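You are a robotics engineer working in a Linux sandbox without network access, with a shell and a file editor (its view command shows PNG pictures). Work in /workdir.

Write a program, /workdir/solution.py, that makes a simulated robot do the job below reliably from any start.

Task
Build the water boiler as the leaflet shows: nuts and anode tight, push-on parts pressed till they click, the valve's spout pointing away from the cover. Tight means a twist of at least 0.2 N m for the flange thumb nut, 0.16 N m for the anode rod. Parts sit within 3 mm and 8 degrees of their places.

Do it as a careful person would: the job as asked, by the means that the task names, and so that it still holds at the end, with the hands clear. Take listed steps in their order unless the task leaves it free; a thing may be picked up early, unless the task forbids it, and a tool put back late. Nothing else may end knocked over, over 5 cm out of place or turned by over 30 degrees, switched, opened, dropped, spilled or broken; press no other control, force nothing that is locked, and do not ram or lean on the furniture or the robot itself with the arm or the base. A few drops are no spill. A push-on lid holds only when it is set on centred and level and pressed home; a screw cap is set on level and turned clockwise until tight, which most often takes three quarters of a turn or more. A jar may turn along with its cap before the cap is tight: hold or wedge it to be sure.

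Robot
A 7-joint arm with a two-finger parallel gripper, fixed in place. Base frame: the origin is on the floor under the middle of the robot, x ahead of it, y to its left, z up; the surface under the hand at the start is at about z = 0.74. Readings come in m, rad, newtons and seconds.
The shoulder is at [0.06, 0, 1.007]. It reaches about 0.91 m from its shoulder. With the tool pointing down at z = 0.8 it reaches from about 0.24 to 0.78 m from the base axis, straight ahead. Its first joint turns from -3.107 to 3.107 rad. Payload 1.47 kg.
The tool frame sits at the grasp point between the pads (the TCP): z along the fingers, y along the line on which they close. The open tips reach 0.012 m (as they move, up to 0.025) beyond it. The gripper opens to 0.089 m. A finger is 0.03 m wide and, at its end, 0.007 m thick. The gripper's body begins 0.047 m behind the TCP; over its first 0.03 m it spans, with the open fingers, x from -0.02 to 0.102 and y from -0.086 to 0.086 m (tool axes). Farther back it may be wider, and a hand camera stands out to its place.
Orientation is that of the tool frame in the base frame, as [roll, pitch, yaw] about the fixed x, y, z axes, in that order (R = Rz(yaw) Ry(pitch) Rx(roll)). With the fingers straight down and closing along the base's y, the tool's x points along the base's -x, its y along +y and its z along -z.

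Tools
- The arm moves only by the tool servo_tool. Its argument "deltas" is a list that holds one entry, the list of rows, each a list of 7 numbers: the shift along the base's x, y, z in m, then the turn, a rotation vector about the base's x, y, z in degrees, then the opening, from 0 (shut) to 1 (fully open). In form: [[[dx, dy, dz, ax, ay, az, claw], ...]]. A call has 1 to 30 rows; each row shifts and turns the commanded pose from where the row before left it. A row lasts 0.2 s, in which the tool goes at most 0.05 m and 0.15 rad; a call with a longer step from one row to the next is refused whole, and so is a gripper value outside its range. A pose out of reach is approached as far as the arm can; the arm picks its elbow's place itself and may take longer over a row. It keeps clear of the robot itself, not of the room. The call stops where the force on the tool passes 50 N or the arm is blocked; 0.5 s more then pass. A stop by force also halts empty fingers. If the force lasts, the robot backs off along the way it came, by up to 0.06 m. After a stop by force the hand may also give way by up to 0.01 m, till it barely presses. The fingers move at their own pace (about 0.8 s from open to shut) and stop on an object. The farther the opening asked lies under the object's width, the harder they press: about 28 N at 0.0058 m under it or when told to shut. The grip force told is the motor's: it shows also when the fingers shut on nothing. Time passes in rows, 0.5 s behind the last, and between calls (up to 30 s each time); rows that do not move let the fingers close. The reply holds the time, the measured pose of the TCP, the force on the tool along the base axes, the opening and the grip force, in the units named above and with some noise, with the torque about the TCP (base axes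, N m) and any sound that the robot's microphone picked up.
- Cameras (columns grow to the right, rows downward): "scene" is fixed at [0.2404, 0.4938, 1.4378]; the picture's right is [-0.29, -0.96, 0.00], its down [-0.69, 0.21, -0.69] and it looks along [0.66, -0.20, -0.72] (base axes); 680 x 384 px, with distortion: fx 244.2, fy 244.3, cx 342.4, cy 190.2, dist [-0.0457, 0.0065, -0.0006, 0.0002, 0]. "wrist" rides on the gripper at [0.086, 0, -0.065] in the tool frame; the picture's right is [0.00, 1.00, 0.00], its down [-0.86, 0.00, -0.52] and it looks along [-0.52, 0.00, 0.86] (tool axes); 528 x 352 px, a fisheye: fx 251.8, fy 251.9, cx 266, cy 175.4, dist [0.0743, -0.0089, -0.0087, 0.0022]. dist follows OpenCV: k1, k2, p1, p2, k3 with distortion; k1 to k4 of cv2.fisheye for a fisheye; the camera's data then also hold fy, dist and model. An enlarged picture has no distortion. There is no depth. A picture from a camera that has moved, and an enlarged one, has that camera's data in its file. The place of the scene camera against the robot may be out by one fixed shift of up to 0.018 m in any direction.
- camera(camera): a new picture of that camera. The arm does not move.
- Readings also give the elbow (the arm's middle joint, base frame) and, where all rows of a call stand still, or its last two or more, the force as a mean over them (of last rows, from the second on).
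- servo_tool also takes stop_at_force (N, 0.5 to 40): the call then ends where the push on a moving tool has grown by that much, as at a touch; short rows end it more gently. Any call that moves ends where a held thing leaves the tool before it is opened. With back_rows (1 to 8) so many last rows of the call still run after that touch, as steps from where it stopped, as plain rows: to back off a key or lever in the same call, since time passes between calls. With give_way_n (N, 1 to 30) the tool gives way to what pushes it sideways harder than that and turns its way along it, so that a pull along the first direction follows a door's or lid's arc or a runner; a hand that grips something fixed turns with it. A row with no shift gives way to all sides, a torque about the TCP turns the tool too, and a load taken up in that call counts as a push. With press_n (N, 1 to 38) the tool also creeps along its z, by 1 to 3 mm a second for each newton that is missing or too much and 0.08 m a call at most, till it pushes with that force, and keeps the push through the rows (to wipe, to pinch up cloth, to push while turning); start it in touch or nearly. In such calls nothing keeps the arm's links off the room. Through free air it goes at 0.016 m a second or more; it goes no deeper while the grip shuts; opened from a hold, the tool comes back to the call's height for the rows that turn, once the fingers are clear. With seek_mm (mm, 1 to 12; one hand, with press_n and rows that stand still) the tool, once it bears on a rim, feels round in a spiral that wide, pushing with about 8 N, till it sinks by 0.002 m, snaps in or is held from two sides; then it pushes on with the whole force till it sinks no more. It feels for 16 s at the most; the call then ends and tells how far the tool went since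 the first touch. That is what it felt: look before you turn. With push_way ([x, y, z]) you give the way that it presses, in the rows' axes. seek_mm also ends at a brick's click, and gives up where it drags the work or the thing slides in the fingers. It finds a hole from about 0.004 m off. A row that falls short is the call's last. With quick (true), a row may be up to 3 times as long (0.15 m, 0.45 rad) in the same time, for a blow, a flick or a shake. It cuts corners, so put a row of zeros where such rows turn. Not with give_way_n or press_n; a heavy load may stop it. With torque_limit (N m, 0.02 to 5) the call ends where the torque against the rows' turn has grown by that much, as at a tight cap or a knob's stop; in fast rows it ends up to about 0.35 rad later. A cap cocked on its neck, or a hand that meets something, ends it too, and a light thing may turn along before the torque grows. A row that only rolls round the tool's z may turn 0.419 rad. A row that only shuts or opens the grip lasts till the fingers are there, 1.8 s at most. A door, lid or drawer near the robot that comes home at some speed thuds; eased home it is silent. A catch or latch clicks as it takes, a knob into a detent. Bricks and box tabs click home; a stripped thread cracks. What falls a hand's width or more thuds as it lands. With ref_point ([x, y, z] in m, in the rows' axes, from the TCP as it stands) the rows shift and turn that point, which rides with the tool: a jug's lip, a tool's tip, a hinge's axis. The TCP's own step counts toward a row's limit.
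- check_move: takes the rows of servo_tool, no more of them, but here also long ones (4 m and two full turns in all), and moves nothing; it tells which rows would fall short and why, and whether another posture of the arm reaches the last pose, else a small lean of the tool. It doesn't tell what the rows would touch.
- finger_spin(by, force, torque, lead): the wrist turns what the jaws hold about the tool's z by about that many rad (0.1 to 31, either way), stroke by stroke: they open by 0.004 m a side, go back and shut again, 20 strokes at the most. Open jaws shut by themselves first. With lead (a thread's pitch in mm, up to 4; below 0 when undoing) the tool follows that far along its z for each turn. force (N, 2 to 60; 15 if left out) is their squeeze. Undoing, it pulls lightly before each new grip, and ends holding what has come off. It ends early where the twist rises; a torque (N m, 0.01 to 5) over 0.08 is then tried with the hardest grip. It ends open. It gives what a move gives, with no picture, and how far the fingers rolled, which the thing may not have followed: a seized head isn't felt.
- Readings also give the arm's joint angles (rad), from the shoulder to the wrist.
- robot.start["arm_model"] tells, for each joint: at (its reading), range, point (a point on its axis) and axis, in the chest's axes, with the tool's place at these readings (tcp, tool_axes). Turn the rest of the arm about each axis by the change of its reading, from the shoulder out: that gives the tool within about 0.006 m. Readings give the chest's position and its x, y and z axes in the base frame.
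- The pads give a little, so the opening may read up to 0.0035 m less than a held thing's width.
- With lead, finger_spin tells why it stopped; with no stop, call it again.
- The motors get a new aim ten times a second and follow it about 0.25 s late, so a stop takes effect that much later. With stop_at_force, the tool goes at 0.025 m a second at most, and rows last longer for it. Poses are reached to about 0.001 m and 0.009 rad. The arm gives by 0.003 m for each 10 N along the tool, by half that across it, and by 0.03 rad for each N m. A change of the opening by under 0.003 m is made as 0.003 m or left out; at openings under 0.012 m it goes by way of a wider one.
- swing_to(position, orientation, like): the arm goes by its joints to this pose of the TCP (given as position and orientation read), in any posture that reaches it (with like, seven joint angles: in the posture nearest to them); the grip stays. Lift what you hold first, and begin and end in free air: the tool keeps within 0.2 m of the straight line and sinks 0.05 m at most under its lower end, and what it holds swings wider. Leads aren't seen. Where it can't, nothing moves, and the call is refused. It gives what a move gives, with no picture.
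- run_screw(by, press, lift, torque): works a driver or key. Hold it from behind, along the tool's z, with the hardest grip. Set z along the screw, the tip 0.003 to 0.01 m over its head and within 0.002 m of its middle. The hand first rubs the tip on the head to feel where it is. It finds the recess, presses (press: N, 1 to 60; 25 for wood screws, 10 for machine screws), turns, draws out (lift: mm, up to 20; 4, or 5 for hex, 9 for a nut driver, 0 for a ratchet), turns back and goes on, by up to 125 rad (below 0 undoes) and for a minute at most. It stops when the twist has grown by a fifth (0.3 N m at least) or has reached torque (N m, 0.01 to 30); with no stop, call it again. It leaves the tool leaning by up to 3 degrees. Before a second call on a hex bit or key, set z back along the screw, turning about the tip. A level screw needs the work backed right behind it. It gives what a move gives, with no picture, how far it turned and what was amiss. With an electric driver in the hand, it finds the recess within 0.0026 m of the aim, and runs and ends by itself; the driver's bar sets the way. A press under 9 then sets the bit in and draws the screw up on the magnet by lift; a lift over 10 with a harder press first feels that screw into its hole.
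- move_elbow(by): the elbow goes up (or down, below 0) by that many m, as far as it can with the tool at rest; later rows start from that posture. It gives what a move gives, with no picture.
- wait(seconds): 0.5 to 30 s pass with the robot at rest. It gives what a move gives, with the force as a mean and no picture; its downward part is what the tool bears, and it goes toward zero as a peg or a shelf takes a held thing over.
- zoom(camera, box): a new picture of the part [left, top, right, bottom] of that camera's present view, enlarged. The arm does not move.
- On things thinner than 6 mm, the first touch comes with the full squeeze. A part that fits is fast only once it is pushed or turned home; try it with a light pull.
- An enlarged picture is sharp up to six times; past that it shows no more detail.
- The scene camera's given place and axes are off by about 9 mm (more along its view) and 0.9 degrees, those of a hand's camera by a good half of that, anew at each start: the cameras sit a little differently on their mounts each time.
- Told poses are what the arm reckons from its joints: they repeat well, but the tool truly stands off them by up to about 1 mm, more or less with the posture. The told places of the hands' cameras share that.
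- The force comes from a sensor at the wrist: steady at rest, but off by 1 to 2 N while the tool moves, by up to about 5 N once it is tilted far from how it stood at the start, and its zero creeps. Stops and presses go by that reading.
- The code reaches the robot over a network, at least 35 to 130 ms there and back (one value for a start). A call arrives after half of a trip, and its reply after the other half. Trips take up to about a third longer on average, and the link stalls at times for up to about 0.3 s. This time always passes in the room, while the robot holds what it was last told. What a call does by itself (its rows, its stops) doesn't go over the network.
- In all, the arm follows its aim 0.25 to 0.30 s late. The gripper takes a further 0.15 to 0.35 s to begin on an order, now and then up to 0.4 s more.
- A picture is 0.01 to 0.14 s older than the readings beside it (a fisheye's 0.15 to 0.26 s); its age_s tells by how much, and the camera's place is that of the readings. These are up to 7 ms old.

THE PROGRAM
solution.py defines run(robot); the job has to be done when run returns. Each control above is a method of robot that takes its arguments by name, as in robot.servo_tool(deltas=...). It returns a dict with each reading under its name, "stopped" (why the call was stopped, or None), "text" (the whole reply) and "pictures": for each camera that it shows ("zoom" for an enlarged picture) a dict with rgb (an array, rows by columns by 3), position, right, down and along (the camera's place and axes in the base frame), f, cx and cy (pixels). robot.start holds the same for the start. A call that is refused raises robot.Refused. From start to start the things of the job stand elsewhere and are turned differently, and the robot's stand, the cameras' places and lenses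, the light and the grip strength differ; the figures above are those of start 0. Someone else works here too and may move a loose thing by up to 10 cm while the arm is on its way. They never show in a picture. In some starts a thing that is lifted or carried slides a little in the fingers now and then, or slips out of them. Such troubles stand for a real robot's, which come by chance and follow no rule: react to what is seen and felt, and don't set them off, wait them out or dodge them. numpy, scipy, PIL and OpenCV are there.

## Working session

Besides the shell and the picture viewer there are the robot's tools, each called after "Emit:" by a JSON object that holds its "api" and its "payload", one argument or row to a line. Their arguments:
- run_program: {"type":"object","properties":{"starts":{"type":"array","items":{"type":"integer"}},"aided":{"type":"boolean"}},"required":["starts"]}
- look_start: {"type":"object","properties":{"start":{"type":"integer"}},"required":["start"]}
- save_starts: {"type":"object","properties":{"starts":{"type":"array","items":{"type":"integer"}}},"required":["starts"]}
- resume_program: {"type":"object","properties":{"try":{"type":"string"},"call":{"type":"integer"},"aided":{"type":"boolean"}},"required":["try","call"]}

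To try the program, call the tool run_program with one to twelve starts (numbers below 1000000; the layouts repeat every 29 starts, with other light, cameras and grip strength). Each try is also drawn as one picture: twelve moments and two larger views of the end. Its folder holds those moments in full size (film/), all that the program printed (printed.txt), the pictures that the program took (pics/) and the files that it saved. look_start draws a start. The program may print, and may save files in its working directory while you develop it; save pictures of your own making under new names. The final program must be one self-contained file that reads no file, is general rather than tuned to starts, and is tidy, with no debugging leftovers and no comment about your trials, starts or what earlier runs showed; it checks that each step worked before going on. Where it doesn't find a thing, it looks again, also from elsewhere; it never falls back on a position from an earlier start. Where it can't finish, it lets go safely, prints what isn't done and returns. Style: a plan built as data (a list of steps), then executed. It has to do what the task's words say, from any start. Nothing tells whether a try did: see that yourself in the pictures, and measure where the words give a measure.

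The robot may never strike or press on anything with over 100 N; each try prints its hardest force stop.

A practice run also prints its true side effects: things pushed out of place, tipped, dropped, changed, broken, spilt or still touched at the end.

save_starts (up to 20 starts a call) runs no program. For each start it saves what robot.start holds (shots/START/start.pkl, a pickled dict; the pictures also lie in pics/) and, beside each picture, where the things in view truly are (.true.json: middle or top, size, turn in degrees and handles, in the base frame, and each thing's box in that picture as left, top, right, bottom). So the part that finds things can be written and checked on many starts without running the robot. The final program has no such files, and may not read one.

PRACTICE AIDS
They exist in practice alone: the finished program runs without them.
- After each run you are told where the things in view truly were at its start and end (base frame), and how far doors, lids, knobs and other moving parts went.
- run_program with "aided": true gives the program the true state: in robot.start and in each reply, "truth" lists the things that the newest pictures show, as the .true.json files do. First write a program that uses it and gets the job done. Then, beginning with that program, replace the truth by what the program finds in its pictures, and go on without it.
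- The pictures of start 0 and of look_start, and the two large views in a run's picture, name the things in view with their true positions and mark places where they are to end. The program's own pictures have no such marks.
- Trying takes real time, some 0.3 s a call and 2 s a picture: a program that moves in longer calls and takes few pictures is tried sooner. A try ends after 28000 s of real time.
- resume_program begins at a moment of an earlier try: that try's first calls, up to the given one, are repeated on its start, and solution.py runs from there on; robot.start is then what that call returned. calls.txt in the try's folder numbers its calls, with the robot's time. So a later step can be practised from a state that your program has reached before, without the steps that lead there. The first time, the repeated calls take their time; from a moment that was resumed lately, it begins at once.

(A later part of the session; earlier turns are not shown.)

Emit:
{"api": "run_program", "payload": {
  "starts": [0,7,10,13,18,24],
  "aided": true
}}

```text
start 0: the program ran to its end; ended at 1519 s after 778 calls; force stops 1, the hardest at 54 N; side effects: none; picture: runs/017_start0/film.png
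truly, at the start (base frame, m): boiler tank middle [0.505, 0.05, 0.812], turned -91.0 degrees; flange gasket middle [0.679, -0.133, 0.746], turned -87.0 degrees; heating element middle [0.356, -0.414, 0.794], turned -85.0 degrees; insulating bush middle [0.342, 0.352, 0.746], turned -173.0 degrees; insulating bush middle [0.531, 0.25, 0.746], turned 11.0 degrees; insulating bush middle [0.414, 0.47, 0.746], turned 83.0 degrees; insulating bush middle [0.309, 0.188, 0.746], turned -112.0 degrees; red pipe collar middle [0.334, 0.093, 0.745], turned 51.0 degrees; blue pipe collar middle [0.533, 0.489, 0.745], turned -131.0 degrees; flange thumb nut middle [0.298, -0.116, 0.747], turned 12.0 degrees; flange thumb nut middle [0.354, -0.178, 0.747], turned -82.0 degrees; flange thumb nut middle [0.65, -0.362, 0.747], turned 51.0 degrees; rod thermostat middle [0.651, -0.004, 0.759], turned 74.0 degrees; terminal cover middle [0.729, 0.37, 0.779], turned 119.0 degrees; thermostat knob middle [0.595, 0.521, 0.749], turned -94.0 degrees; anode rod middle [0.269, -0.249, 0.749], turned -129.0 degrees
truly, at the end (base frame, m): boiler tank middle [0.5, 0.053, 0.812], turned -93.0 degrees; insulating bush middle [0.342, 0.352, 0.746], turned -173.0 degrees; insulating bush middle [0.531, 0.25, 0.746], turned 11.0 degrees; insulating bush middle [0.309, 0.188, 0.746], turned -112.0 degrees; red pipe collar middle [0.334, 0.093, 0.745], turned 51.0 degrees; blue pipe collar middle [0.443, -0.065, 0.845], turned 119.0 degrees; flange thumb nut middle [0.298, -0.116, 0.747], turned 12.0 degrees; flange thumb nut middle [0.354, -0.178, 0.747], turned -82.0 degrees; flange thumb nut middle [0.65, -0.362, 0.747], turned 51.0 degrees; terminal cover middle [0.504, 0.123, 0.879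], turned 85.0 degrees; thermostat knob middle [0.504, 0.123, 0.929], turned -127.0 degrees; anode cap middle [0.517, 0.0, 0.853], turned -28.0 degrees; pilot lens middle [0.438, 0.005, 0.853], turned -34.0 degrees; safety valve middle [0.447, 0.375, 0.752], turned 174.0 degrees; pipe end cap middle [0.398, 0.518, 0.753], turned 156.0 degrees; rod holder middle [0.538, -0.237, 0.785], turned -91.0 degrees

start 7: the program ran to its end; ended at 1426 s after 764 calls; force stops 0; side effects: none; picture: runs/017_start7/film.png
truly, at the start (base frame, m): boiler tank middle [0.501, 0.052, 0.812], turned -95.0 degrees; flange gasket middle [0.583, -0.29, 0.746], turned 132.0 degrees; heating element middle [0.3, -0.368, 0.794], turned -95.0 degrees; insulating bush middle [0.65, 0.162, 0.746], turned 111.0 degrees; insulating bush middle [0.397, 0.207, 0.746], turned -104.0 degrees; insulating bush middle [0.312, 0.226, 0.746], turned 117.0 degrees; insulating bush middle [0.416, 0.248, 0.746], turned 98.0 degrees; red pipe collar middle [0.316, 0.03, 0.745], turned 105.0 degrees; blue pipe collar middle [0.398, 0.303, 0.745], turned -47.0 degrees; flange thumb nut middle [0.335, -0.049, 0.747], turned -56.0 degrees; flange thumb nut middle [0.654, -0.324, 0.747], turned -105.0 degrees; flange thumb nut middle [0.281, -0.253, 0.747], turned 64.0 degrees; flange thumb nut middle [0.294, -0.175, 0.747], turned -69.0 degrees; rod thermostat middle [0.423, -0.31, 0.759], turned 96.0 degrees; terminal cover middle [0.567, 0.316, 0.779], turned -81.0 degrees; thermostat knob middle [0.329, 0.283, 0.749], turned 23.0 degrees
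truly, at the end (base frame, m): boiler tank middle [0.496, 0.052, 0.812], turned -97.0 degrees; insulating bush middle [0.65, 0.162, 0.746], turned 111.0 degrees; insulating bush middle [0.397, 0.207, 0.746], turned -104.0 degrees; red pipe collar middle [0.316, 0.03, 0.745], turned 105.0 degrees; blue pipe collar middle [0.431, -0.063, 0.845], turned -82.0 degrees; flange thumb nut middle [0.335, -0.049, 0.747], turned -56.0 degrees; flange thumb nut middle [0.281, -0.253, 0.747], turned 64.0 degrees; flange thumb nut middle [0.294, -0.175, 0.747], turned -69.0 degrees; terminal cover middle [0.505, 0.121, 0.879], turned -96.0 degrees; thermostat knob middle [0.505, 0.121, 0.929], turned -14.0 degrees; anode cap middle [0.51, -0.003, 0.853], turned 137.0 degrees; pilot lens middle [0.43, 0.007, 0.853], turned -83.0 degrees; safety valve middle [0.699, 0.345, 0.752], turned -104.0 degrees; rod holder middle [0.498, -0.252, 0.785], turned -96.0 degrees; element holder middle [0.299, -0.367, 0.777], turned -96.0 degrees; water boiler leaflet middle [0.81, 0.072, 0.873], turned -100.0 degrees

start 10: the program ran to its end; ended at 1450 s after 779 calls; force stops 0; side effects: none; picture: runs/017_start10/film.png
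truly, at the start (base frame, m): boiler tank middle [0.44, -0.071, 0.812], turned 21.0 degrees; flange gasket middle [0.374, -0.269, 0.746], turned -82.0 degrees; heating element middle [0.56, -0.528, 0.787], turned 165.0 degrees; insulating bush middle [0.25, 0.098, 0.746], turned 65.0 degrees; insulating bush middle [0.339, 0.233, 0.746], turned 107.0 degrees; insulating bush middle [0.312, 0.41, 0.746], turned 63.0 degrees; red pipe collar middle [0.417, 0.391, 0.745], turned 63.0 degrees; blue pipe collar middle [0.256, 0.423, 0.745], turned -120.0 degrees; flange thumb nut middle [0.457, -0.363, 0.747], turned -27.0 degrees; flange thumb nut middle [0.708, -0.295, 0.747], turned -124.0 degrees; flange thumb nut middle [0.371, -0.382, 0.747], turned 4.0 degrees; flange thumb nut middle [0.289, -0.301, 0.747], turned -13.0 degrees; rod thermostat middle [0.595, -0.222, 0.759], turned -65.0 degrees; terminal cover middle [0.472, 0.215, 0.779], turned -175.0 degrees; thermostat knob middle [0.266, 0.313, 0.749], turned 129.0 degrees; anode rod middle [0.303, -0.38, 0.751], turned 163.0 degrees
truly, at the end (base frame, m): boiler tank middle [0.44, -0.07, 0.812], turned 21.0 degrees; insulating bush middle [0.439, 0.311, 0.746], turned -130.0 degrees; insulating bush middle [0.339, 0.233, 0.746], turned 107.0 degrees; insulating bush middle [0.312, 0.41, 0.746], turned 63.0 degrees; red pipe collar middle [0.417, 0.391, 0.745], turned 63.0 degrees; blue pipe collar middle [0.571, -0.073, 0.845], turned 108.0 degrees; flange thumb nut middle [0.457, -0.363, 0.747], turned -27.0 degrees; flange thumb nut middle [0.708, -0.295, 0.747], turned -124.0 degrees; flange thumb nut middle [0.371, -0.382, 0.747], turned 4.0 degrees; terminal cover middle [0.375, -0.095, 0.879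], turned 111.0 degrees; thermostat knob middle [0.375, -0.095, 0.929], turned 48.0 degrees; anode cap middle [0.482, -0.033, 0.853], turned -160.0 degrees; pilot lens middle [0.51, -0.107, 0.853], turned -2.0 degrees; safety valve middle [0.339, 0.137, 0.752], turned 38.0 degrees; pipe end cap middle [0.552, 0.339, 0.753], turned -80.0 degrees; rod holder middle [0.539, -0.319, 0.785], turned -84.0 degrees

start 13: the program ran to its end; ended at 1436 s after 795 calls; force stops 0; side effects: none; picture: runs/017_start13/film.png
truly, at the start (base frame, m): boiler tank middle [0.433, 0.348, 0.812], turned -43.0 degrees; flange gasket middle [0.476, 0.089, 0.746], turned 67.0 degrees; heating element middle [0.757, -0.002, 0.794], turned -57.0 degrees; insulating bush middle [0.4, 0.211, 0.746], turned -151.0 degrees; insulating bush middle [0.595, 0.425, 0.746], turned 31.0 degrees; insulating bush middle [0.223, 0.492, 0.746], turned 101.0 degrees; insulating bush middle [0.33, 0.512, 0.746], turned 118.0 degrees; red pipe collar middle [0.249, 0.731, 0.745], turned -53.0 degrees; blue pipe collar middle [0.177, 0.414, 0.745], turned -32.0 degrees; flange thumb nut middle [0.284, 0.279, 0.747], turned -144.0 degrees; flange thumb nut middle [0.36, 0.169, 0.747], turned -116.0 degrees; flange thumb nut middle [0.704, 0.263, 0.747], turned -1.0 degrees; flange thumb nut middle [0.79, 0.251, 0.747], turned 132.0 degrees; rod thermostat middle [0.54, 0.154, 0.759], turned -145.0 degrees; terminal cover middle [0.433, 0.668, 0.779], turned 132.0 degrees; thermostat knob middle [0.106, 0.598, 0.749], turned 163.0 degrees
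truly, at the end (base frame, m): boiler tank middle [0.432, 0.347, 0.812], turned -43.0 degrees; insulating bush middle [0.4, 0.211, 0.746], turned -151.0 degrees; insulating bush middle [0.595, 0.425, 0.746], turned 31.0 degrees; insulating bush middle [0.223, 0.492, 0.746], turned 101.0 degrees; red pipe collar middle [0.249, 0.731, 0.745], turned -53.0 degrees; blue pipe collar middle [0.486, 0.227, 0.845], turned -29.0 degrees; flange thumb nut middle [0.284, 0.279, 0.747], turned -144.0 degrees; flange thumb nut middle [0.704, 0.263, 0.747], turned -1.0 degrees; flange thumb nut middle [0.79, 0.251, 0.747], turned 132.0 degrees; terminal cover middle [0.381, 0.395, 0.879], turned 138.0 degrees; thermostat knob middle [0.381, 0.395, 0.929], turned 122.0 degrees; anode cap middle [0.484, 0.326, 0.853], turned 168.0 degrees; pilot lens middle [0.429, 0.268, 0.853], turned -36.0 degrees; safety valve middle [0.14, 0.497, 0.752], turned 0.0 degrees; pipe end cap middle [0.081, 0.422, 0.753], turned 107.0 degrees; rod holder middle [0.683, 0.192, 0.785], turned -43.0 degrees

start 18: the program ran to its end; ended at 1502 s after 822 calls; force stops 0; side effects: none; picture: runs/017_start18/film.png
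truly, at the start (base frame, m): boiler tank middle [0.478, 0.084, 0.812], turned 93.0 degrees; flange gasket middle [0.512, -0.4, 0.746], turned 65.0 degrees; heating element middle [0.388, -0.382, 0.794], turned -81.0 degrees; insulating bush middle [0.321, 0.316, 0.746], turned 52.0 degrees; insulating bush middle [0.281, 0.105, 0.746], turned -7.0 degrees; insulating bush middle [0.36, 0.415, 0.746], turned -67.0 degrees; insulating bush middle [0.283, 0.498, 0.746], turned 120.0 degrees; red pipe collar middle [0.299, 0.429, 0.745], turned -83.0 degrees; blue pipe collar middle [0.325, 0.165, 0.745], turned -18.0 degrees; flange thumb nut middle [0.312, -0.05, 0.747], turned -138.0 degrees; flange thumb nut middle [0.617, -0.185, 0.747], turned 146.0 degrees; flange thumb nut middle [0.355, -0.283, 0.747], turned -45.0 degrees; flange thumb nut middle [0.639, -0.302, 0.747], turned 163.0 degrees; rod thermostat middle [0.674, -0.047, 0.759], turned -132.0 degrees; terminal cover middle [0.546, 0.384, 0.779], turned 105.0 degrees; thermostat knob middle [0.411, 0.599, 0.749], turned 175.0 degrees
truly, at the end (base frame, m): boiler tank middle [0.478, 0.084, 0.812], turned 93.0 degrees; insulating bush middle [0.321, 0.316, 0.746], turned 52.0 degrees; insulating bush middle [0.36, 0.415, 0.746], turned -67.0 degrees; insulating bush middle [0.283, 0.498, 0.746], turned 120.0 degrees; red pipe collar middle [0.299, 0.429, 0.745], turned -83.0 degrees; blue pipe collar middle [0.521, 0.208, 0.845], turned 108.0 degrees; flange thumb nut middle [0.617, -0.185, 0.747], turned 146.0 degrees; flange thumb nut middle [0.355, -0.283, 0.747], turned -45.0 degrees; flange thumb nut middle [0.639, -0.302, 0.747], turned 163.0 degrees; terminal cover middle [0.482, 0.014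, 0.879], turned 92.0 degrees; thermostat knob middle [0.482, 0.014, 0.929], turned 103.0 degrees; anode cap middle [0.456, 0.135, 0.853], turned -167.0 degrees; pilot lens middle [0.536, 0.139, 0.853], turned -11.0 degrees; safety valve middle [0.259, 0.243, 0.752], turned -86.0 degrees; pipe end cap middle [0.364, 0.273, 0.753], turned 16.0 degrees; water boiler leaflet middle [0.832, 0.17, 0.873], turned -83.0 degrees

start 24: the program ran to its end; ended at 1122 s after 836 calls; force stops 0; side effects: none; picture: runs/017_start24/film.png
truly, at the start (base frame, m): boiler tank middle [0.434, -0.005, 0.812], turned -85.0 degrees; flange gasket middle [0.247, -0.06, 0.746], turned -11.0 degrees; heating element middle [0.359, -0.479, 0.794], turned -90.0 degrees; insulating bush middle [0.224, 0.287, 0.746], turned -129.0 degrees; insulating bush middle [0.291, 0.125, 0.746], turned 46.0 degrees; insulating bush middle [0.235, 0.14, 0.746], turned -158.0 degrees; red pipe collar middle [0.608, 0.181, 0.745], turned -20.0 degrees; blue pipe collar middle [0.439, 0.474, 0.745], turned 161.0 degrees; flange thumb nut middle [0.396, -0.23, 0.747], turned -29.0 degrees; flange thumb nut middle [0.309, -0.272, 0.747], turned 70.0 degrees; flange thumb nut middle [0.439, -0.3, 0.747], turned 178.0 degrees; flange thumb nut middle [0.559, -0.425, 0.747], turned -159.0 degrees; rod thermostat middle [0.592, -0.206, 0.759], turned -130.0 degrees; terminal cover middle [0.41, 0.305, 0.779], turned 135.0 degrees; thermostat knob middle [0.289, 0.037, 0.749], turned -6.0 degrees; anode cap middle [0.274, 0.312, 0.753], turned -159.0 degrees
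truly, at the end (base frame, m): boiler tank middle [0.434, -0.005, 0.812], turned -85.0 degrees; flange gasket middle [0.427, 0.066, 0.846], turned 44.0 degrees; heating element middle [0.476, -0.401, 0.801], turned -17.0 degrees; insulating bush middle [0.224, 0.287, 0.746], turned -129.0 degrees; insulating bush middle [0.291, 0.125, 0.746], turned 46.0 degrees; insulating bush middle [0.235, 0.14, 0.746], turned -158.0 degrees; red pipe collar middle [0.608, 0.181, 0.745], turned -20.0 degrees; blue pipe collar middle [0.439, 0.474, 0.745], turned 161.0 degrees; flange thumb nut middle [0.396, -0.23, 0.747], turned -29.0 degrees; flange thumb nut middle [0.309, -0.272, 0.747], turned 70.0 degrees; flange thumb nut middle [0.439, -0.3, 0.747], turned 178.0 degrees; flange thumb nut middle [0.339, -0.341, 0.747], turned 171.0 degrees; rod thermostat middle [0.597, -0.208, 0.759], turned -33.0 degrees; terminal cover middle [0.41, 0.305, 0.779], turned 135.0 degrees; thermostat knob middle [0.289, 0.037, 0.749], turned -6.0 degrees; anode cap middle [0.274, 0.312, 0.753], turned -159.0 degrees
```

```bash
cd /workdir; cat > tr.sh <<'E'
#!/bin/bash
for d in $(ls -d runs/$1_start* | sort -V); do echo "${d#*start}: $(grep -E '^(Not done|The boiler is)' $d/log.txt | cut -c1-50)"; grep -E "^TROUBLE|CRASH|REFUSED|thud|crack|passed 50|over 50|blocked|left the tool" $d/log.txt | sed -e "s/ t [0-9.]* p \[[^]]*\]//" -e "s/ tq \[[^]]*\]//" -e "s/'g', //g" -e "s/'//g" -e "s/build, persist, //; s/persist, //; s/<lambda>, //; s/; the commanded.*//; s/servo_tool//" | cut -c1-170 | awk '{k=$0; sub(/\[[0-9]+\]/,"",k); if(k==p){c++} else {if(c)print "     x" c+1; c=0; print "  " $0}; p=k} END{if(c)print "     x" c+1}' | head -${2:-12}; done
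E
chmod +x tr.sh; ./tr.sh 017; ./lg.sh 017 18 "=== knob" | head -60
```

```text
0: Not done: blue collar, red collar, pipe cap, valve
    [226] swing_to REFUSED it found no way there; nothing moved
  TROUBLE[518] the blue collar has swung in the fingers [attempt, insert]
    [588]  {} f [-3.7, 0.1, 6.5] w 0.0207 1.3 | stops so far: 1, the hardest at 54 N / stopped in row 2: the held thing left the tool
    [594]  {} f [-4.2, 0.2, 3.8] w 0.0207 2.1 | stops so far: 1, the hardest at 54 N / stopped in row 1: the held thing left the tool
    [602]  {} f [-1.1, 0.6, 2.2] w 0.0253 0.3 | stops so far: 1, the hardest at 54 N / stopped in row 2: the held thing left the tool
  TROUBLE[602] the blue collar did not click [attempt, press_home]
    [623]  {} f [-0.1, -0.1, 1.3] w 0.0319 0.0 | stops so far: 1, the hardest at 54 N / stopped in row 2: the held thing left the tool
    [636]  {} f [4.0, 0.0, 0.2] w 0.0213 2.2 | stops so far: 1, the hardest at 54 N / stopped in row 3: the held thing left the tool
  TROUBLE[637] the blue collar did not click [attempt, press_home]
    [663]  {} f [2.2, 0.0, -0.3] w 0.0228 1.0 | stops so far: 1, the hardest at 54 N / stopped in row 3: the held thing left the tool
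  TROUBLE[663] the blue collar did not click [attempt, press_home]
    [689]  {} f [1.2, -1.6, 1.0] w 0.022 0.6 | stops so far: 1, the hardest at 54 N / stopped in row 3: the held thing left the tool
7: Not done: blue collar, red collar, pipe cap, valve
    [149]  {} f [0.2, 0.6, -0.3] w 0.0236 0.1 | stopped in row 3: the held thing left the tool
  TROUBLE[149] the element is not in the fingers [attempt, insert, travel, glide, check_hold]
    [571]  {} f [-1.5, -0.4, 2.5] w 0.0208 0.1 | stopped in row 3: the held thing left the tool
    [583]  {} f [0.6, -0.9, 0.5] w 0.0232 0.5 | stopped in row 3: the held thing left the tool
  TROUBLE[583] the blue collar did not click [attempt, press_home]
    [609]  {} f [-0.7, -0.4, 0.1] w 0.0252 0.6 | stopped in row 3: the held thing left the tool
  TROUBLE[609] the blue collar did not click [attempt, press_home]
    [634]  {} f [-0.2, -0.7, 0.0] w 0.0256 0.2 | stopped in row 3: the held thing left the tool
  TROUBLE[634] the blue collar did not click [attempt, press_home]
    [659]  {} f [-0.1, -0.4, -0.3] w 0.0252 0.0 | stopped in row 3: the held thing left the tool
  TROUBLE[659] the blue collar did not click [attempt, press_home]
    [684]  {} f [-0.7, 0.3, -0.4] w 0.0329 0.1 | stopped in row 3: the held thing left the tool
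10: Not done: blue collar, red collar, pipe cap, valve
    [558]  {} f [3.0, -1.8, -0.6] w 0.022 1.2 | stopped in row 3: the held thing left the tool
  TROUBLE[558] the blue collar did not click [attempt, press_home]
    [587]  {} f [1.5, -0.5, 1.6] w 0.026 0.4 | stopped in row 3: the held thing left the tool
  TROUBLE[587] the blue collar did not click [attempt, press_home]
    [609]  {} f [0.3, -0.3, 0.4] w 0.0253 0.4 | stopped in row 2: the held thing left the tool
  TROUBLE[624] the blue collar did not click [attempt, press_home]
    [625]  {stop_at_force: 15} f [1.3, -0.7, -1.4] w 0.0253 0.1 | stopped in row 2: the held thing left the tool
    [647]  {} f [0.8, -0.9, 1.3] w 0.022 1.8 | stopped in row 3: the held thing left the tool
    [654]  {} f [1.9, -1.5, 0.0] w 0.026 0.2 | stopped in row 3: the held thing left the tool
  TROUBLE[658] the blue collar did not click [attempt, press_home]
     x2
    [715]  {} f [1.1, -1.0, -0.1] w 0.0255 0.1 | stopped in row 3: the held thing left the tool
13: Not done: blue collar, red collar, pipe cap, valve
    [576]  {} f [-0.1, -0.1, 1.5] w 0.0252 0.2 | stopped in row 2: the held thing left the tool
    [583]  {} f [0.1, -0.6, 2.3] w 0.0255 0.3 | stopped in row 2: the held thing left the tool
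  TROUBLE[592] the blue collar did not click [attempt, press_home]
    [619]  {} f [0.1, -0.1, 1.4] w 0.0252 0.1 | stopped in row 3: the held thing left the tool
  TROUBLE[619] the blue collar did not click [attempt, press_home]
    [638]  {} f [-0.1, -0.6, 1.6] w 0.0249 0.0 | stopped in row 3: the held thing left the tool
    [651]  {} f [0.2, -0.3, 1.8] w 0.0261 0.2 | stopped in row 3: the held thing left the tool
  TROUBLE[651] the blue collar did not click [attempt, press_home]
    [678]  {} f [0.3, -0.5, 1.5] w 0.0252 0.0 | stopped in row 3: the held thing left the tool
  TROUBLE[678] the blue collar did not click [attempt, press_home]
    [705]  {} f [0.5, -0.8, 1.5] w 0.0244 0.0 | stopped in row 3: the held thing left the tool
  TROUBLE[705] the blue collar did not click [attempt, press_home]
18: Not done: blue collar, red collar, pipe cap, valve
  TROUBLE[233] the arm did not get where it was going (None) [fetch, take, travel, glide]
  TROUBLE[408] the fingers did not close on the lamp as they should [attempt, clear_round_tank, restage, take]
    [630]  {} f [0.8, 0.1, -0.4] w 0.0255 0.0 | stopped in row 3: the held thing left the tool
  TROUBLE[630] the blue collar did not click [attempt, press_home]
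    [656]  {} f [0.5, 0.4, -0.1] w 0.0248 0.1 | stopped in row 3: the held thing left the tool
  TROUBLE[656] the blue collar did not click [attempt, press_home]
    [682]  {} f [0.7, 0.3, -0.4] w 0.0245 0.0 | stopped in row 3: the held thing left the tool
  TROUBLE[682] the blue collar did not click [attempt, press_home]
    [710]  {} f [1.0, 0.0, 0.2] w 0.0248 0.1 | stopped in row 3: the held thing left the tool
  TROUBLE[710] the blue collar did not click [attempt, press_home]
    [737]  {} f [0.4, 0.3, 0.6] w 0.0248 0.0 | stopped in row 3: the held thing left the tool
  TROUBLE[737] the blue collar did not click [attempt, press_home]
24: Not done: element, bush, nut, anode, thermostat, a
    [147]  {} f [1.5, 1.2, 0.8] w 0.0249 0.1 | stopped in row 6: the held thing left the tool
  TROUBLE[147] the element is not in the fingers [attempt, insert, travel, glide, check_hold]
    [181] swing_to REFUSED it found no way there; nothing moved
  TROUBLE[248] the element was not found [attempt, fetch, locate]
    [283] swing_to REFUSED it found no way there; nothing moved
  TROUBLE[352] the element was not found [attempt, fetch, locate]
     x2
  TROUBLE[526] no way was found to take the element [attempt, fetch]
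  TROUBLE[628] the element was not found [attempt, fetch, locate]
     x3
=== knob [510] t 1075.5 cpu 82
 take[515] knob at [0.41 0.601 0.749] tilt 0 lean 0 0 roll 0.0 cost 0.7 w 34.0 50.0 grip [-0. -0. 27.] truth d[ 1. -2. -0.] tilt 0 yaw 175.0 z [0, 18]
 fit[519] take knob d [ 0.2 -1.2 0.2] [ 0. 0. -0.] 0.9
 held w 0.0335 18.4 f [ 1. 0.2 -0.5] q [ 1.09 1.03 -0.1 1.01 0.1 1.1 -0.22]
 fit[529] look_at_held knob d [-0.1 -0.4 0.2] [ 0.1 -0. -0.2] 0.61
 fit[529] look_at_held knob d [-0.3 -0.4 0. ] [ 0. -0.3 -0.1] 0.78
 fit[530] look_at_tank tank d [ 0.7 -0.5 0.3] [ 0.1 -0. -0. ] 0.77
 fit[530] look_at_tank tank d [ 0.7 -0.5 0.2] [ 0.1 -0.1 -0.1] 0.78
 fit[529] sight gasket d [-0.2 -0. 0.1] [-0. 0. 0.] 0.54
 [532] sv {'stop_at_force': 5} f [0.5, 0.3, 0.5] w 0.0335 18.0 | stopped in row 4 touch
 foot [-70.6 -0.5 180.8]
 nudge [-0. 0. -2.5] -> [-2.6 -0.1 6. ] z 947.9
 nudge [-0.5 -0. -2.5] -> [-2.2 0.4 9.1] z 947.8
 nudge [-0.4 0.1 -2.5] -> [-4.1 0.2 13. ] z 947.8
 nudge [-0.8 0. -2.5] -> [-4. -0.9 17.9] z 947.7
 nudge [-0.8 -0.2 -2.5] -> [-3.4 -0.7 20.7] z 947.5
 nudge [-0.7 -0.1 -2.5] -> [-4.1 -0.9 23.2] z 945.8
 nudge [-0.8 -0.2 -2.5] -> [-0.7 0.1 21.5] z 943.6
 nudge [-0.1 0. 9.7] -> [8.8 1.1 3.2] z 943.7
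 nudge [1.8 0.2 1.4] -> [5.5 0.3 3.2] z 943.8
 nudge [1.1 0.1 1.4] -> [4.5 1.4 0.6] z 943.8
 nudge [0.9 0.3 0.3] -> [2.4 0.8 1.8] z 943.9
 release[543] foot [-70.5 -0.9 176.7] tilt 0.5 f [3.1 0.9 1.5] truth d[-0. 0. 4.] tilt 1 yaw 102.0 z [181, 199]
 [551] sv {'stop_at_force': 5} f [0.2, 0.2, 0.3] w 0.0 22.0 | stopped in row 10 touch
 nudge [-0.1 0. -2.5] -> [0.4 0.4 4.9] z 963.7
 nudge [ 0.1 0.1 -2.5] -> [-1.9 0.1 8.9] z 963.6
 nudge [-0.4 0. -2.5] -> [-3.1 -0.2 12.4] z 963.6
 nudge [-0.6 -0. -2.5] -> [-3.4 0.4 17.5] z 963.5
 nudge [-0.7 0.1 -2.5] -> [-4.4 -1.4 21. ] z 963.4
 nudge [-0.9 -0.3 -2.5] -> [-5.6 0.2 26. ] z 963.3
 [558] sv {} f [-3.9, -0.9, 27.0] w 0.0 22.0 | heard: snap 
 nudge [-1.1 0. -2.5] -> [-4.7 -0.9 27.3] z 962.3
 nudge [-0.9 -0.2 12.3] -> [3.5 0.4 5.7] z 962.6
 nudge [0.7 0.1 2.6] -> [0.2 0.1 3.9] z 962.6
 fit[563] look_at_tank tank d [ 0.6 -0.2 0.3] [ 0.1 -0. -0.1] 0.74
 fit[563] look_at_tank tank d [ 0.6 -0.3 0.2] [ 0.1 -0. -0.1] 0.72
 fit[564] inspect knob d [-0. -0.1 0.8] [ 0.3 -0.5 0. ] 0.78
 INSPECT knob dz 0.8 tilt 0.7 share 0.78 colour 0.97 truth d[ 0. -0. 0.] tilt 0 yaw 103.0 z [180, 198]
The knob is in place.
=== blue collar [564] t 1149.7 cpu 86
 take[570] blue collar at [0.325 0.166 0.745] tilt 0 lean 0 0 roll 0.0 cost 1.8 w 36.0 52.0 grip [-0. 0. 26.4] truth d[-0. -1. -0.] tilt 0 yaw -18.0 z [0, 11]
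 fit[574] take blue collar d [ 0.7 -0.2 -0.3] [0. 0. 0.] 0.55
 held w 0.0355 16.6 f [ 0.9 0. -0.7] q [ 0.55 -0.09 0.01 2.81 -0. 0.43 -2.4 ]
 fit[584] look_at_held blue collar d [-0.5 -0.2 -0.1] [ 0.1 -0.2 0.1] 0.43
 fit[584] look_at_held blue collar d [-0.5 -0.2 0.4] [ 4.3 1.8 -1.3] 0.51
 fit[584] look_at_held blue collar d [-0.4 -0.2 -4.3] [0.2 0.4 3. ] 0.44
 fit[584] look_at_held blue collar d [-0.5 -0.1 0.4] [16.5 6.9 -0.7] 0.53
 fit[584] look_at_held blue collar d [-0.5 -0.2 -1.5] [3.7 1.7 2.5] 0.37
 fit[584] look_at_held blue collar d [0.8 0.3 4.8] [10.8 4.3 1. ] 0.4
 fit[584] look_at_held blue collar d [-0.4 -0.2 -2.1] [-3.1 -1.2 -0.1] 0.33
 fit[584] look_at_held blue collar d [-0.4 -0.2 -6.6] [ 0.4 0.1 -0.7] 0.56
 fit[585] look_at_tank tank d [-1. 0.5 0.3] [ 0. -0. 0.] 0.94
 fit[585] look_at_tank tank d [-1. 0.5 0.3] [ 0. -0. 0.] 0.94
 fit[584] sight gasket d [-0.1 -0.3 -0.1] [ 0. 0. -0.] 0.88
 [587] sv {'stop_at_force': 5} f [0.1, 0.0, -0.1] w 0.0355 16.6 | stopped in row 3 touch
 foot [122. -49.7 131.1]
 [588] sv {'press_n': 8, 'seek_mm': 3} f [0.6, 0.1, -0.1] w 0.0355 16.6 | went: [-0.0008, -0.0005, -0.032] / stopped in row 10: it sank and bears again, or is held from two sides
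 foot [121.7 -49.1 99.2]
 [589] sv {'stop_at_force': 5} f [0.7, -0.1, -0.2] w 0.0355 16.6 | stopped in row 1 touch
 foot [121.9 -49.2 99.2]
```

```bash
cd /workdir && ./lg.sh 017 18 "\[589\]" "TROUBLE" | cut -c1-120 | grep -v "fit\[" | head -42; ./lg.sh 017 7 "=== element" "=== bush" | grep -v "look_at_tank"; ./lg.sh 017 24 "=== element" "TROUBLE"
```

```text
 [589] sv {'stop_at_force': 5} f [0.7, -0.1, -0.2] w 0.0355 16.6 | stopped in row 1 touch
 foot [121.9 -49.2 99.2]
 nudge [-0. -0.1 -2.5] -> [-1.3 -0.8 3.5] z 866.0
 nudge [-0.3 -0.2 -2.5] -> [-4.6 -2.4 9.8] z 866.0
 nudge [-0.9 -0.5 -2.5] -> [-4.2 -2.4 12.5] z 865.9
 nudge [-0.8 -0.5 -2.5] -> [-4.1 -1.2 16. ] z 865.1
 nudge [-0.8 -0.2 -2.5] -> [-4.2 -1.4 20.1] z 865.1
 nudge [-0.8 -0.3 -2.5] -> [-3.9 -1.7 23.4] z 865.1
 nudge [-0.8 -0.3 -2.5] -> [-3. -1.4 27.2] z 865.0
 nudge [-0.6 -0.3 -2.5] -> [-5.1 -2.5 31.1] z 865.0
 nudge [-1. -0.5 -2. ] -> [-4. -2.3 33.9] z 865.0
 nudge [-0.8 -0.5 -1.4] -> [-2.8 -2.1 34.6] z 865.0
 nudge [-0.6 -0.4 -1.3] -> [-2.5 -0.8 37.2] z 865.1
 nudge [-0.5 -0.2 -1.3] -> [-3.1 -1.1 38.9] z 865.1
 nudge [-0.6 -0.2 -1.3] -> [-1.9 -0.7 40.2] z 865.1
 nudge [-0.4 -0.1 -1.3] -> [-1.3 -0.8 42.9] z 865.1
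 nudge [-0.3 -0.2 19.3] -> [11.2 5.9 8.5] z 865.6
 nudge [2.2 1.2 3.8] -> [8.9 4.1 3.4] z 865.6
 nudge [1.8 0.8 1.5] -> [5.6 2.8 3.6] z 865.4
 nudge [1.1 0.6 1.6] -> [4.7 2.4 1.1] z 865.4
 nudge [0.9 0.5 0.5] -> [3.4 1.9 0.3] z 865.4
 release[608] foot [121.7 -48. 98.6] tilt 0.8 f [ 4.2 2.1 -0.2] truth d[-0. -0. 1.] tilt 0 yaw 104.0 z [100, 111]
 nudge [0.7 0.4 0.1] -> [2.4 0.5 1.2] z 865.3
 [617] sv {'stop_at_force': 5} f [0.2, 0.0, 0.1] w 0.0248 0.2 | stopped in row 11 touch
 nudge [-0.1 -0. -2.5] -> [-1.1 -0.6 3.7] z 876.5
 nudge [-0.2 -0.1 -2.5] -> [-2.1 -1.4 8.9] z 876.5
 nudge [-0.4 -0.3 -2.5] -> [-4. -2.4 12.7] z 876.5
 nudge [-0.8 -0.5 -2.5] -> [-4.6 -1.6 17.2] z 876.5
 nudge [-0.9 -0.3 -2.5] -> [-4.5 -1.6 20. ] z 876.4
 nudge [-0.9 -0.3 -2.5] -> [-5.2 -2. 24.5] z 876.4
 nudge [-1. -0.4 -2.5] -> [-4.9 -2.2 27.5] z 876.4
 nudge [-1. -0.4 -2.5] -> [-4.3 -2.1 30.7] z 875.8
 nudge [-0.9 -0.4 -2.1] -> [-4.6 -1. 34.7] z 876.3
 nudge [-0.9 -0.2 -1.3] -> [-3.2 -0.6 36.3] z 876.3
 nudge [-0.6 -0.1 -1.3] -> [-4.2 -1.1 38.2] z 876.3
 nudge [-0.8 -0.2 -1.3] -> [-3.7 -1.2 41.1] z 876.2
 [630] sv {} f [0.8, 0.1, -0.4] w 0.0255 0.0 | stopped in row 3: the held thing left the tool
 nudge [-0.7 -0.2 18.5] -> [0.3 0. 0.1] z 876.6
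TROUBLE[630] the blue collar did not click ['build', 'persist', '<lambda>', 'attempt', 'press_home']
=== element [133] t 182.8 cpu 25
 take[139] element at [ 0.3 -0.368 0.793] tilt 0 lean 0 0 roll 0.0 cost 0.6 w 33.8 49.8 grip [ 0. -0. 102.5] truth d[-0. 0. 1.] tilt 0 yaw -95.0 z [6, 101]
 fit[143] take element d [-0.7 0.8 -0.1] [0. 0. 0.1] 0.85
 held w 0.034 28.5 f [ 0.4 0.3 -5.8] q [-0.99 0.05 -0.01 2.31 0. 0.78 0.14]
 [149] sv {} f [0.2, 0.6, -0.3] w 0.0236 0.1 | stopped in row 3: the held thing left the tool
 foot [ 436.3 -161.3 88.5]
TROUBLE[149] the element is not in the fingers ['attempt', 'insert', 'travel', 'glide', 'check_hold']
element: the element is not in the fingers.
 take[155] element at [ 0.298 -0.365 0.793] tilt 0 lean 0 0 roll 0.0 cost 0.6 w 33.8 49.8 grip [ 0. 0. 102.5] truth d[-1. -1. 1.] tilt 0 yaw -99.0 z [6, 101]
 fit[159] take element d [-0.3 0.6 0.2] [0. 0. 0.1] 0.85
 held w 0.034 27.9 f [ 0. 0.5 -5.7] q [-0.96 0.04 -0.04 2.33 0. 0.77 0.22]
 fit[169] look_at_held element d [-0.4 -0.3 0.6] [ 0.1 0.2 -0. ] 0.77
 fit[169] sight gasket d [0. 0. 0.] [0. 0. 0.] 0.0
 [172] sv {'stop_at_force': 5} f [0.4, 0.1, -5.8] w 0.034 27.4 | stopped in row 16 touch
 foot [-70.8 0.1 43. ]
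 release[172] foot [-70.8 0.1 43. ] tilt 0.1 f [ 0.4 0.1 -5.8] truth d[1. 1. 0.] tilt 0 yaw -5.0 z [43, 138]
 fit[177] inspect element d [-0. 0.1 -1.1] [-0.6 1.2 -0.3] 0.75
 INSPECT element dz -1.1 tilt 1.2 share 0.75 colour 0.71 truth d[1. 1. 0.] tilt 0 yaw -5.0 z [43, 138]
The element is in place.
=== bush [177] t 246.8 cpu 29
=== element [131] t 176.6 cpu 24
 take[136] element at [ 0.358 -0.479 0.794] tilt 0 lean 0 0 roll 0.0 cost 0.6 w 33.8 49.8 grip [ 0. 0. 102.5] truth d[ 1. -0. 0.] tilt 0 yaw -90.0 z [6, 101]
 fit[140] take element d [ 0.4 1.2 -0.2] [0. 0. 0.1] 0.85
 held w 0.0333 22.7 f [ 0.5 0.2 -6.3] q [-0.96 0.42 -0.05 1.8 0.03 0.92 0.2 ]
 [147] sv {} f [1.5, 1.2, 0.8] w 0.0249 0.1 | stopped in row 6: the held thing left the tool
 foot [389.8 -43.7 89.5]
TROUBLE[147] the element is not in the fingers ['attempt', 'insert', 'travel', 'glide', 'check_hold']
```

```bash
cd /workdir && awk '$NF=="zoom" && $1>147 && $1<185 {printf "%s,",$1}' runs/017_start24/calls.txt; N=$(awk '$NF=="zoom" && $1>147 && $1<172 {printf "%s,",$1}' runs/017_start24/calls.txt); python3 ov.py 4 .7 017:24:${N%,} && ls v
```

```text
153,157,162,166,171,175,180,183,a.png
```

View /workdir/v/a.png

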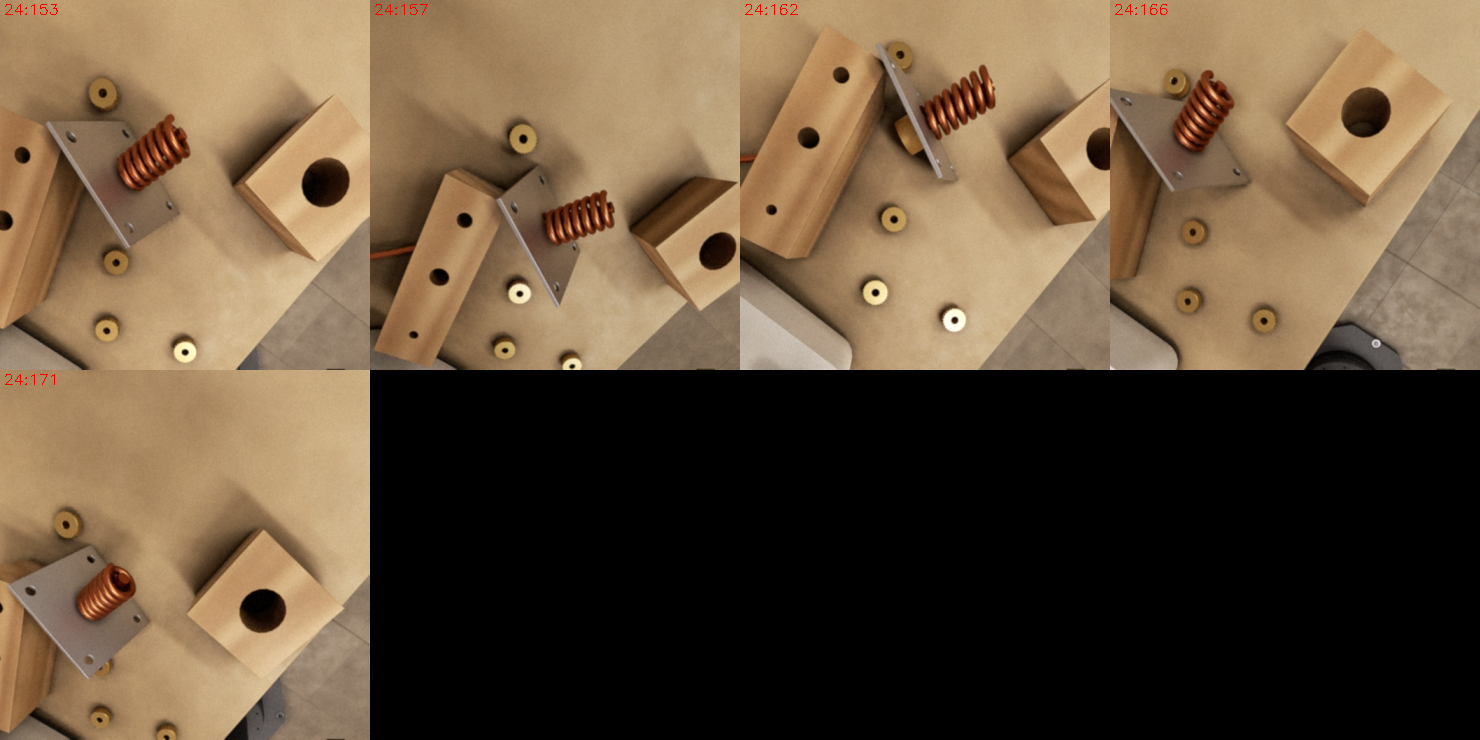

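```bash
cd /workdir && cat > st.py <<'E'
import sys,pickle,glob,numpy as np,collections,re
T=collections.defaultdict(list)
for d in sorted(glob.glob(f'runs/{sys.argv[1]}_*'),key=lambda d:int(d.split('start')[1])):
    R=pickle.load(open(d+'/rec.pkl','rb'))['rec']; g=collections.OrderedDict()
    for r in R:
        if r['who']==sys.argv[2]: g.setdefault(r['n'],[]).append(r)
    row=collections.defaultdict(list)
    for n,l in g.items():
        r=l[0] if len(l)<2 or l[1]['share']<l[0]['share']+.12 else l[1]
        row[r['kind']].append('%d%+.0f'%(99*r['share'],(r['out']-l[0]['pose'])[2,3]*1000))
    for k,v in row.items(): T[k].append(d.split('start')[1]+':'+','.join(v[:3]))
for k,v in T.items(): print(k,' '.join(v))
E
python3 st.py 017 look_at_held; echo; python3 st.py 017 take; grep -h INSPECT runs/017_*/log.txt | awk '{k=$2; i=3; if($3!="dz"){k=k $3;i=4}; a[k]=a[k] " | " $(i+1) " " $(i+3) " " $(i+5) " " $(i+7)} END{for(k in a)print k a[k]}'; ./lg.sh 017 0 "\[518\]" "\[54" | grep -v nudge | head -24;  grep -h -B3 "54 N" runs/017_start0/log.txt | head -4 | cut -c1-300
```

```text
gasket 0:55-0 7:55+1 10:39+1 13:43+1 18:49+1 24:50+0
element 0:80+1 7:75+1 10:78+1 13:79+1 18:85+0
bush 0:75+2 7:61+1 10:60+1 13:93+1 18:66+1
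nut 0:95+1 7:79+1 10:90+0 13:95+0 18:88-0 24:70+1
anode 0:93+1 7:79+1,83-0 10:94-1 13:90-0 18:55-12,92+0
thermostat 0:85-1,86-2 7:90-1,73-0 10:88+2,90+0 13:78+4,85+1 18:78+2,92-0
anode cap 0:88+1 7:74+1 10:78+0 13:86+0 18:86+0
cover 0:91-0 7:77-0 10:80-0 13:89-1 18:87-1
lamp 0:84-1 7:65-0 10:90+1,85-0 13:72+2,71-1 18:66+1,69-1
knob 0:86+1 7:53+1 10:64-0 13:69+1 18:77+0
blue collar 0:65+0,63+1,49-0 7:38+1 10:38+1 13:51+1 18:42-0

gasket 0:80+1 7:80-0 10:74+0 13:80+1 18:81+1 24:69-0
element 0:86+0 7:84-0,84+0 10:90+2 13:88+0 18:87+0 24:83-0
bush 0:86+2 7:86+1 10:85+0 13:76+1 18:87+1
nut 0:80+1 7:78+0 10:82-0 13:77+0 18:73+0 24:82+0
anode 0:78-3 7:63+3,38+1 10:75+1 13:78-2 18:63-6,61-3
thermostat 0:84-1,81+1 7:79-1,73-1 10:83-1,79-0 13:80+2,85+3 18:87+2,84-0
anode cap 0:80-0 7:71+0 10:81-0 13:76+0 18:83-0
cover 0:86-0 7:71-1 10:89-0 13:86-1 18:81-1
lamp 0:87+1 7:74-0 10:88+1,88+0 13:84+2,86+1 18:60-1,86+2,79+1
knob 0:82+0 7:80+1 10:89-0 13:85+0 18:88+0
blue collar 0:64-0,66-0 7:61+1 10:56+0 13:60+0 18:54-0
anodecap | 0.1 1.0 0.90 0.98 | 0.5 1.2 0.85 0.99 | 0.9 1.2 0.54 0.98 | 1.0 0.8 0.77 0.97 | 1.2 1.2 0.49 0.98
nut | 0.1 1.7 0.71 0.98 | -1.1 2.2 0.76 0.99 | 0.3 0.7 0.91 0.97 | 0.7 1.9 0.90 0.97 | -0.5 0.3 0.81 0.98
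thermostat | 0.2 0.7 0.87 0.69 | -0.7 1.0 0.83 0.48 | -0.2 0.8 0.91 0.60 | -0.6 0.8 0.84 0.61 | -0.7 0.2 0.91 0.73
gasket | -1.5 1.6 0.91 0.91 | -2.1 2.0 0.84 0.82 | -0.6 0.8 0.89 0.82 | -1.3 1.5 0.89 0.79 | -1.7 1.6 0.88 0.69 | -0.6 0.2 0.86 0.92
bush | 0.5 0.7 0.94 0.94 | 1.7 2.1 0.87 0.92 | 0.9 2.1 0.91 0.96 | 0.7 1.1 0.94 0.94 | 0.7 1.0 0.87 0.94
element | 0.1 0.3 0.80 0.78 | -0.1 0.4 0.80 0.83 | -0.3 1.0 0.81 0.80 | -0.4 0.9 0.78 0.80 | -1.1 1.2 0.75 0.71
knob | 0.9 1.1 0.82 1.00 | 0.9 0.5 0.86 0.98 | 1.0 0.7 0.81 0.99 | 0.8 0.7 0.78 0.97 | 1.5 1.0 0.64 0.55
anode | -0.8 0.4 0.82 0.96 | -2.4 2.2 0.84 0.93 | -1.0 0.8 0.84 0.97 | -1.8 1.7 0.83 0.97 | -2.5 3.0 0.76 0.96
lamp | 0.1 1.5 0.76 0.84 | 0.0 1.1 0.78 0.92 | -0.0 1.7 0.82 0.87 | -0.0 2.2 0.67 0.62 | -0.1 0.7 0.66 0.92
cover | -0.3 0.3 0.83 0.97 | -0.2 0.2 0.83 0.96 | -0.4 0.4 0.87 0.96 | -0.2 0.5 0.90 0.93 | 0.0 0.5 0.68 0.83
 fit[518] look_at_tank tank d [-1.5 -0.2 0.1] [-0. -0. -0.3] 0.92
 fit[518] look_at_tank tank d [-1.5 -0.2 0.1] [-0. -0. -0.3] 0.92
 fit[517] sight gasket d [ 0.2 -0.1 -0.1] [-0. -0. 0.] 0.89
TROUBLE[518] the blue collar has swung in the fingers ['build', 'persist', '<lambda>', 'attempt', 'insert']
blue collar: the blue collar has swung in the fingers.
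 fit[524] look_at_held blue collar d [-0.1 0.1 -0. ] [ 0. 0. -0.1] 0.5
 fit[524] look_at_held blue collar d [-0. 0.1 0.1] [ 1.2 -0.5 0.9] 0.54
 fit[524] look_at_held blue collar d [ 0.1 -0.2 -6.9] [ 0.1 -0.1 0.1] 0.27
 fit[524] look_at_held blue collar d [-0. 0.1 0.1] [-13.9 12.7 0.5] 0.54
 fit[524] look_at_held blue collar d [ 0.8 -0.7 -5. ] [ 3.4 -3.1 -0.5] 0.29
 fit[524] look_at_held blue collar d [-0.7 0.6 -0.5] [-12.1 11.6 2.1] 0.26
 fit[524] look_at_held blue collar d [ 0.3 -0.1 -10.5] [ 9.8 -8.9 -3.7] 0.34
 fit[524] look_at_held blue collar d [-0.1 0.1 -8.7] [ 3.7 -3.6 -2.3] 0.44
 release[526] foot [-386.6 -133.5 1. ] tilt 0.3 f [ 0.1 -0.3 -0.2] truth d[1. 1. 2.] tilt 3 yaw -145.0 z [2, 15]
 take[533] blue collar at [0.38 0.441 0.745] tilt 0 lean 5 5 roll 0.0 cost 1.7 w 36.0 52.0 grip [-4.5 -0. 27.3] truth d[ 1. -0. -0.] tilt 0 yaw -146.0 z [0, 11]
 fit[537] take blue collar d [-0.2 -0.7 -0.3] [0. 0. 0.] 0.67
 held w 0.0359 27.1 f [ 0.1 -0.5 -0.1] q [ 0.89 0.48 0.05 2.02 -0.03 0.56 -0.09]
 fit[547] look_at_held blue collar d [-0. 0. -0.] [ 0.4 -0.1 -0.1] 0.63
      foot [122.3 -51.   98.6]
      nudge [-0.   0.  -2.5] -> [-2.  0.  5.] z 867.8
      nudge [-0.4  0.  -2.5] -> [-5.4  0.2 11.5] z 867.7
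  [555] servo_tool {} t 1213.5 p [0.4547, -0.0678, 0.872] f [-2.3, 5.6, 8.5] tq [0.31, -0.02, -0.01] w 0.0348 27.3 | stops so far: 1, the hardest at 54 N / stopped in row 3: the force on the tool passed its limit at 54 N (the readings are from after the stop); the commanded pose is now the measured 
```

```bash
cd /workdir && ./lg.sh 017 18 "=== anode \[" "=== thermostat" | grep -v -e look_at_tank -e nudge | head -22 | cut -c1-150;  ./lg.sh 017 18 "=== cover" "=== lamp" | grep -v -e look_at_tank -e nudge | head -12| cut -c1-150; G=$(grep -m1 -oP "fit\[\K\d+(?=\] look_at_held gasket)" runs/017_start10/log.txt); A=$(grep -m1 -oP "fit\[\K\d+(?=\] look_at_held anode)" runs/017_start18/log.txt); A2=$(grep -m1 -oP "fit\[\K\d+(?=\] take anode)" runs/017_start18/log.txt); L=$(grep -m1 -oP "fit\[\K\d+(?=\] take lamp)" runs/017_start18/log.txt); python3 ov.py 3 .8 017:18:584f,574,$A,$A2,$L 017:10:${G}f && ls v
```

```text
=== anode [222] t 471.6 cpu 44
 take[228] anode at [ 0.278 -0.112 0.753] tilt 87 lean 60 -27 roll -0.17 cost 5.9 w 29.2 37.2 grip [26.4 0. 89.5] 
 [231] sv {} f [1.7, 0.6, 1.0] w 0.0372 0.0 | out of reach, approached as far as the arm can: row 3 (row 3: the arm would meet the robot's body; short
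 [232] sv {} f [2.5, 0.8, 1.0] w 0.0372 0.0 | out of reach, approached as far as the arm can: row 1 (row 1: the arm would meet the robot's body; short
 [233] sv {} f [2.4, 0.9, 1.1] w 0.0372 0.0 | out of reach, approached as far as the arm can: row 1 (row 1: the arm would meet the robot's body; short
TROUBLE[233] the arm did not get where it was going (None) ['fetch', 'g', 'take', 'travel', 'glide']
anode: the arm did not get where it was going (None).
 take[240] anode at [ 0.278 -0.112 0.755] tilt 88 lean -10 -10 roll -0.17 cost 1.7 w 29.2 45.2 grip [81.9 0. 9.2] 
 fit[244] take anode d [ 0.8 0.8 -5.1] [-0.2 1. 1.3] 0.64
 held w 0.0267 16.2 f [ 0.4 -0.1 -1.4] q [ 0.22 -0.39 -0.9 2.88 -0.44 0.82 -0.49]
 fit[255] look_at_held anode d [ 0.1 1.3 -6.4] [-3.1 1.8 -0.5] 0.56
 fit[255] look_at_held anode d [-1.2 -0.5 -7.6] [-2.6 1.6 -0.5] 0.63
 fit[255] look_at_held anode d [-0.1 0.2 -5.3] [-8. 4.8 2.8] 0.5
 fit[255] look_at_held anode d [-0.7 0.5 -7.3] [-16.2 10. 1.9] 0.64
 fit[255] look_at_held anode d [ 0.9 1.2 -4.1] [ 7. -4.1 0.1] 0.52
 fit[255] look_at_held anode d [-1. -0.7 -8. ] [ 4.6 -2.6 -1.3] 0.48
 fit[255] look_at_held anode d [ 4.5 5.7 -1.6] [ 7. -3.9 3.6] 0.49
 fit[255] look_at_held anode d [ 0.2 1.7 -4.1] [ 6.2 -2. 9.1] 0.52
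 [257] sv {'stop_at_force': 4} f [0.8, -0.5, -0.6] w 0.0267 16.2 | stopped in row 4 touch
 foot [456.7 56.9 12.7]
 release[257] foot [456.7 56.9 12.7] tilt 87.6 f [ 0.8 -0.5 -0.6] 
 take[264] anode at [0.38 0.498 0.754] tilt 87 lean 40 -47 roll -0.0 cost 3.3 w 29.2 45.2 grip [60.1 -0. 76. ] 
=== cover [394] t 888.3 cpu 59
 take[399] lamp at [ 0.485 -0.15 0.748] tilt 87 lean 15 15 roll 0.05 cost 8.8 w 27.0 35.0 grip [ 15.1 -11.7 28.6] 
 fit[403] take lamp d [-0.5 -1.2 0. ] [-3.1 0.5 2.1] 0.61
TROUBLE[408] the fingers did not close on the lamp as they should ['attempt', 'clear_round_tank', 'restage', 'g', 'take']
cover: the fingers did not close on the lamp as they should.
 take[414] cover at [0.546 0.385 0.78 ] tilt 0 lean 0 0 roll 0.0 cost 0.8 w 48.0 64.0 grip [ 0. -0. 88.7] truth d[ 0. -1. -1.] tilt 0 yaw 105.0 z [0, 
 fit[418] take cover d [-0.2 -0.2 -0.7] [0. 0. 0.] 0.83
 held w 0.0473 19.1 f [ 0.6 0.2 -1.7] q [ 0.5 0.64 0.22 1.53 -0.16 0.99 0.34]
 fit[427] look_at_held cover d [-0.1 -0.3 -1. ] [ 0.2 -0.3 -0.1] 0.88
 fit[427] sight gasket d [ 1.2 -0.2 -0.7] [ 0. -0. 0.] 0.82
 [430] sv {'stop_at_force': 5} f [-0.8, 0.0, 0.1] w 0.0473 18.6 | stopped in row 20 touch
 foot [-70.5 -1.2 100.8]
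a.png
```

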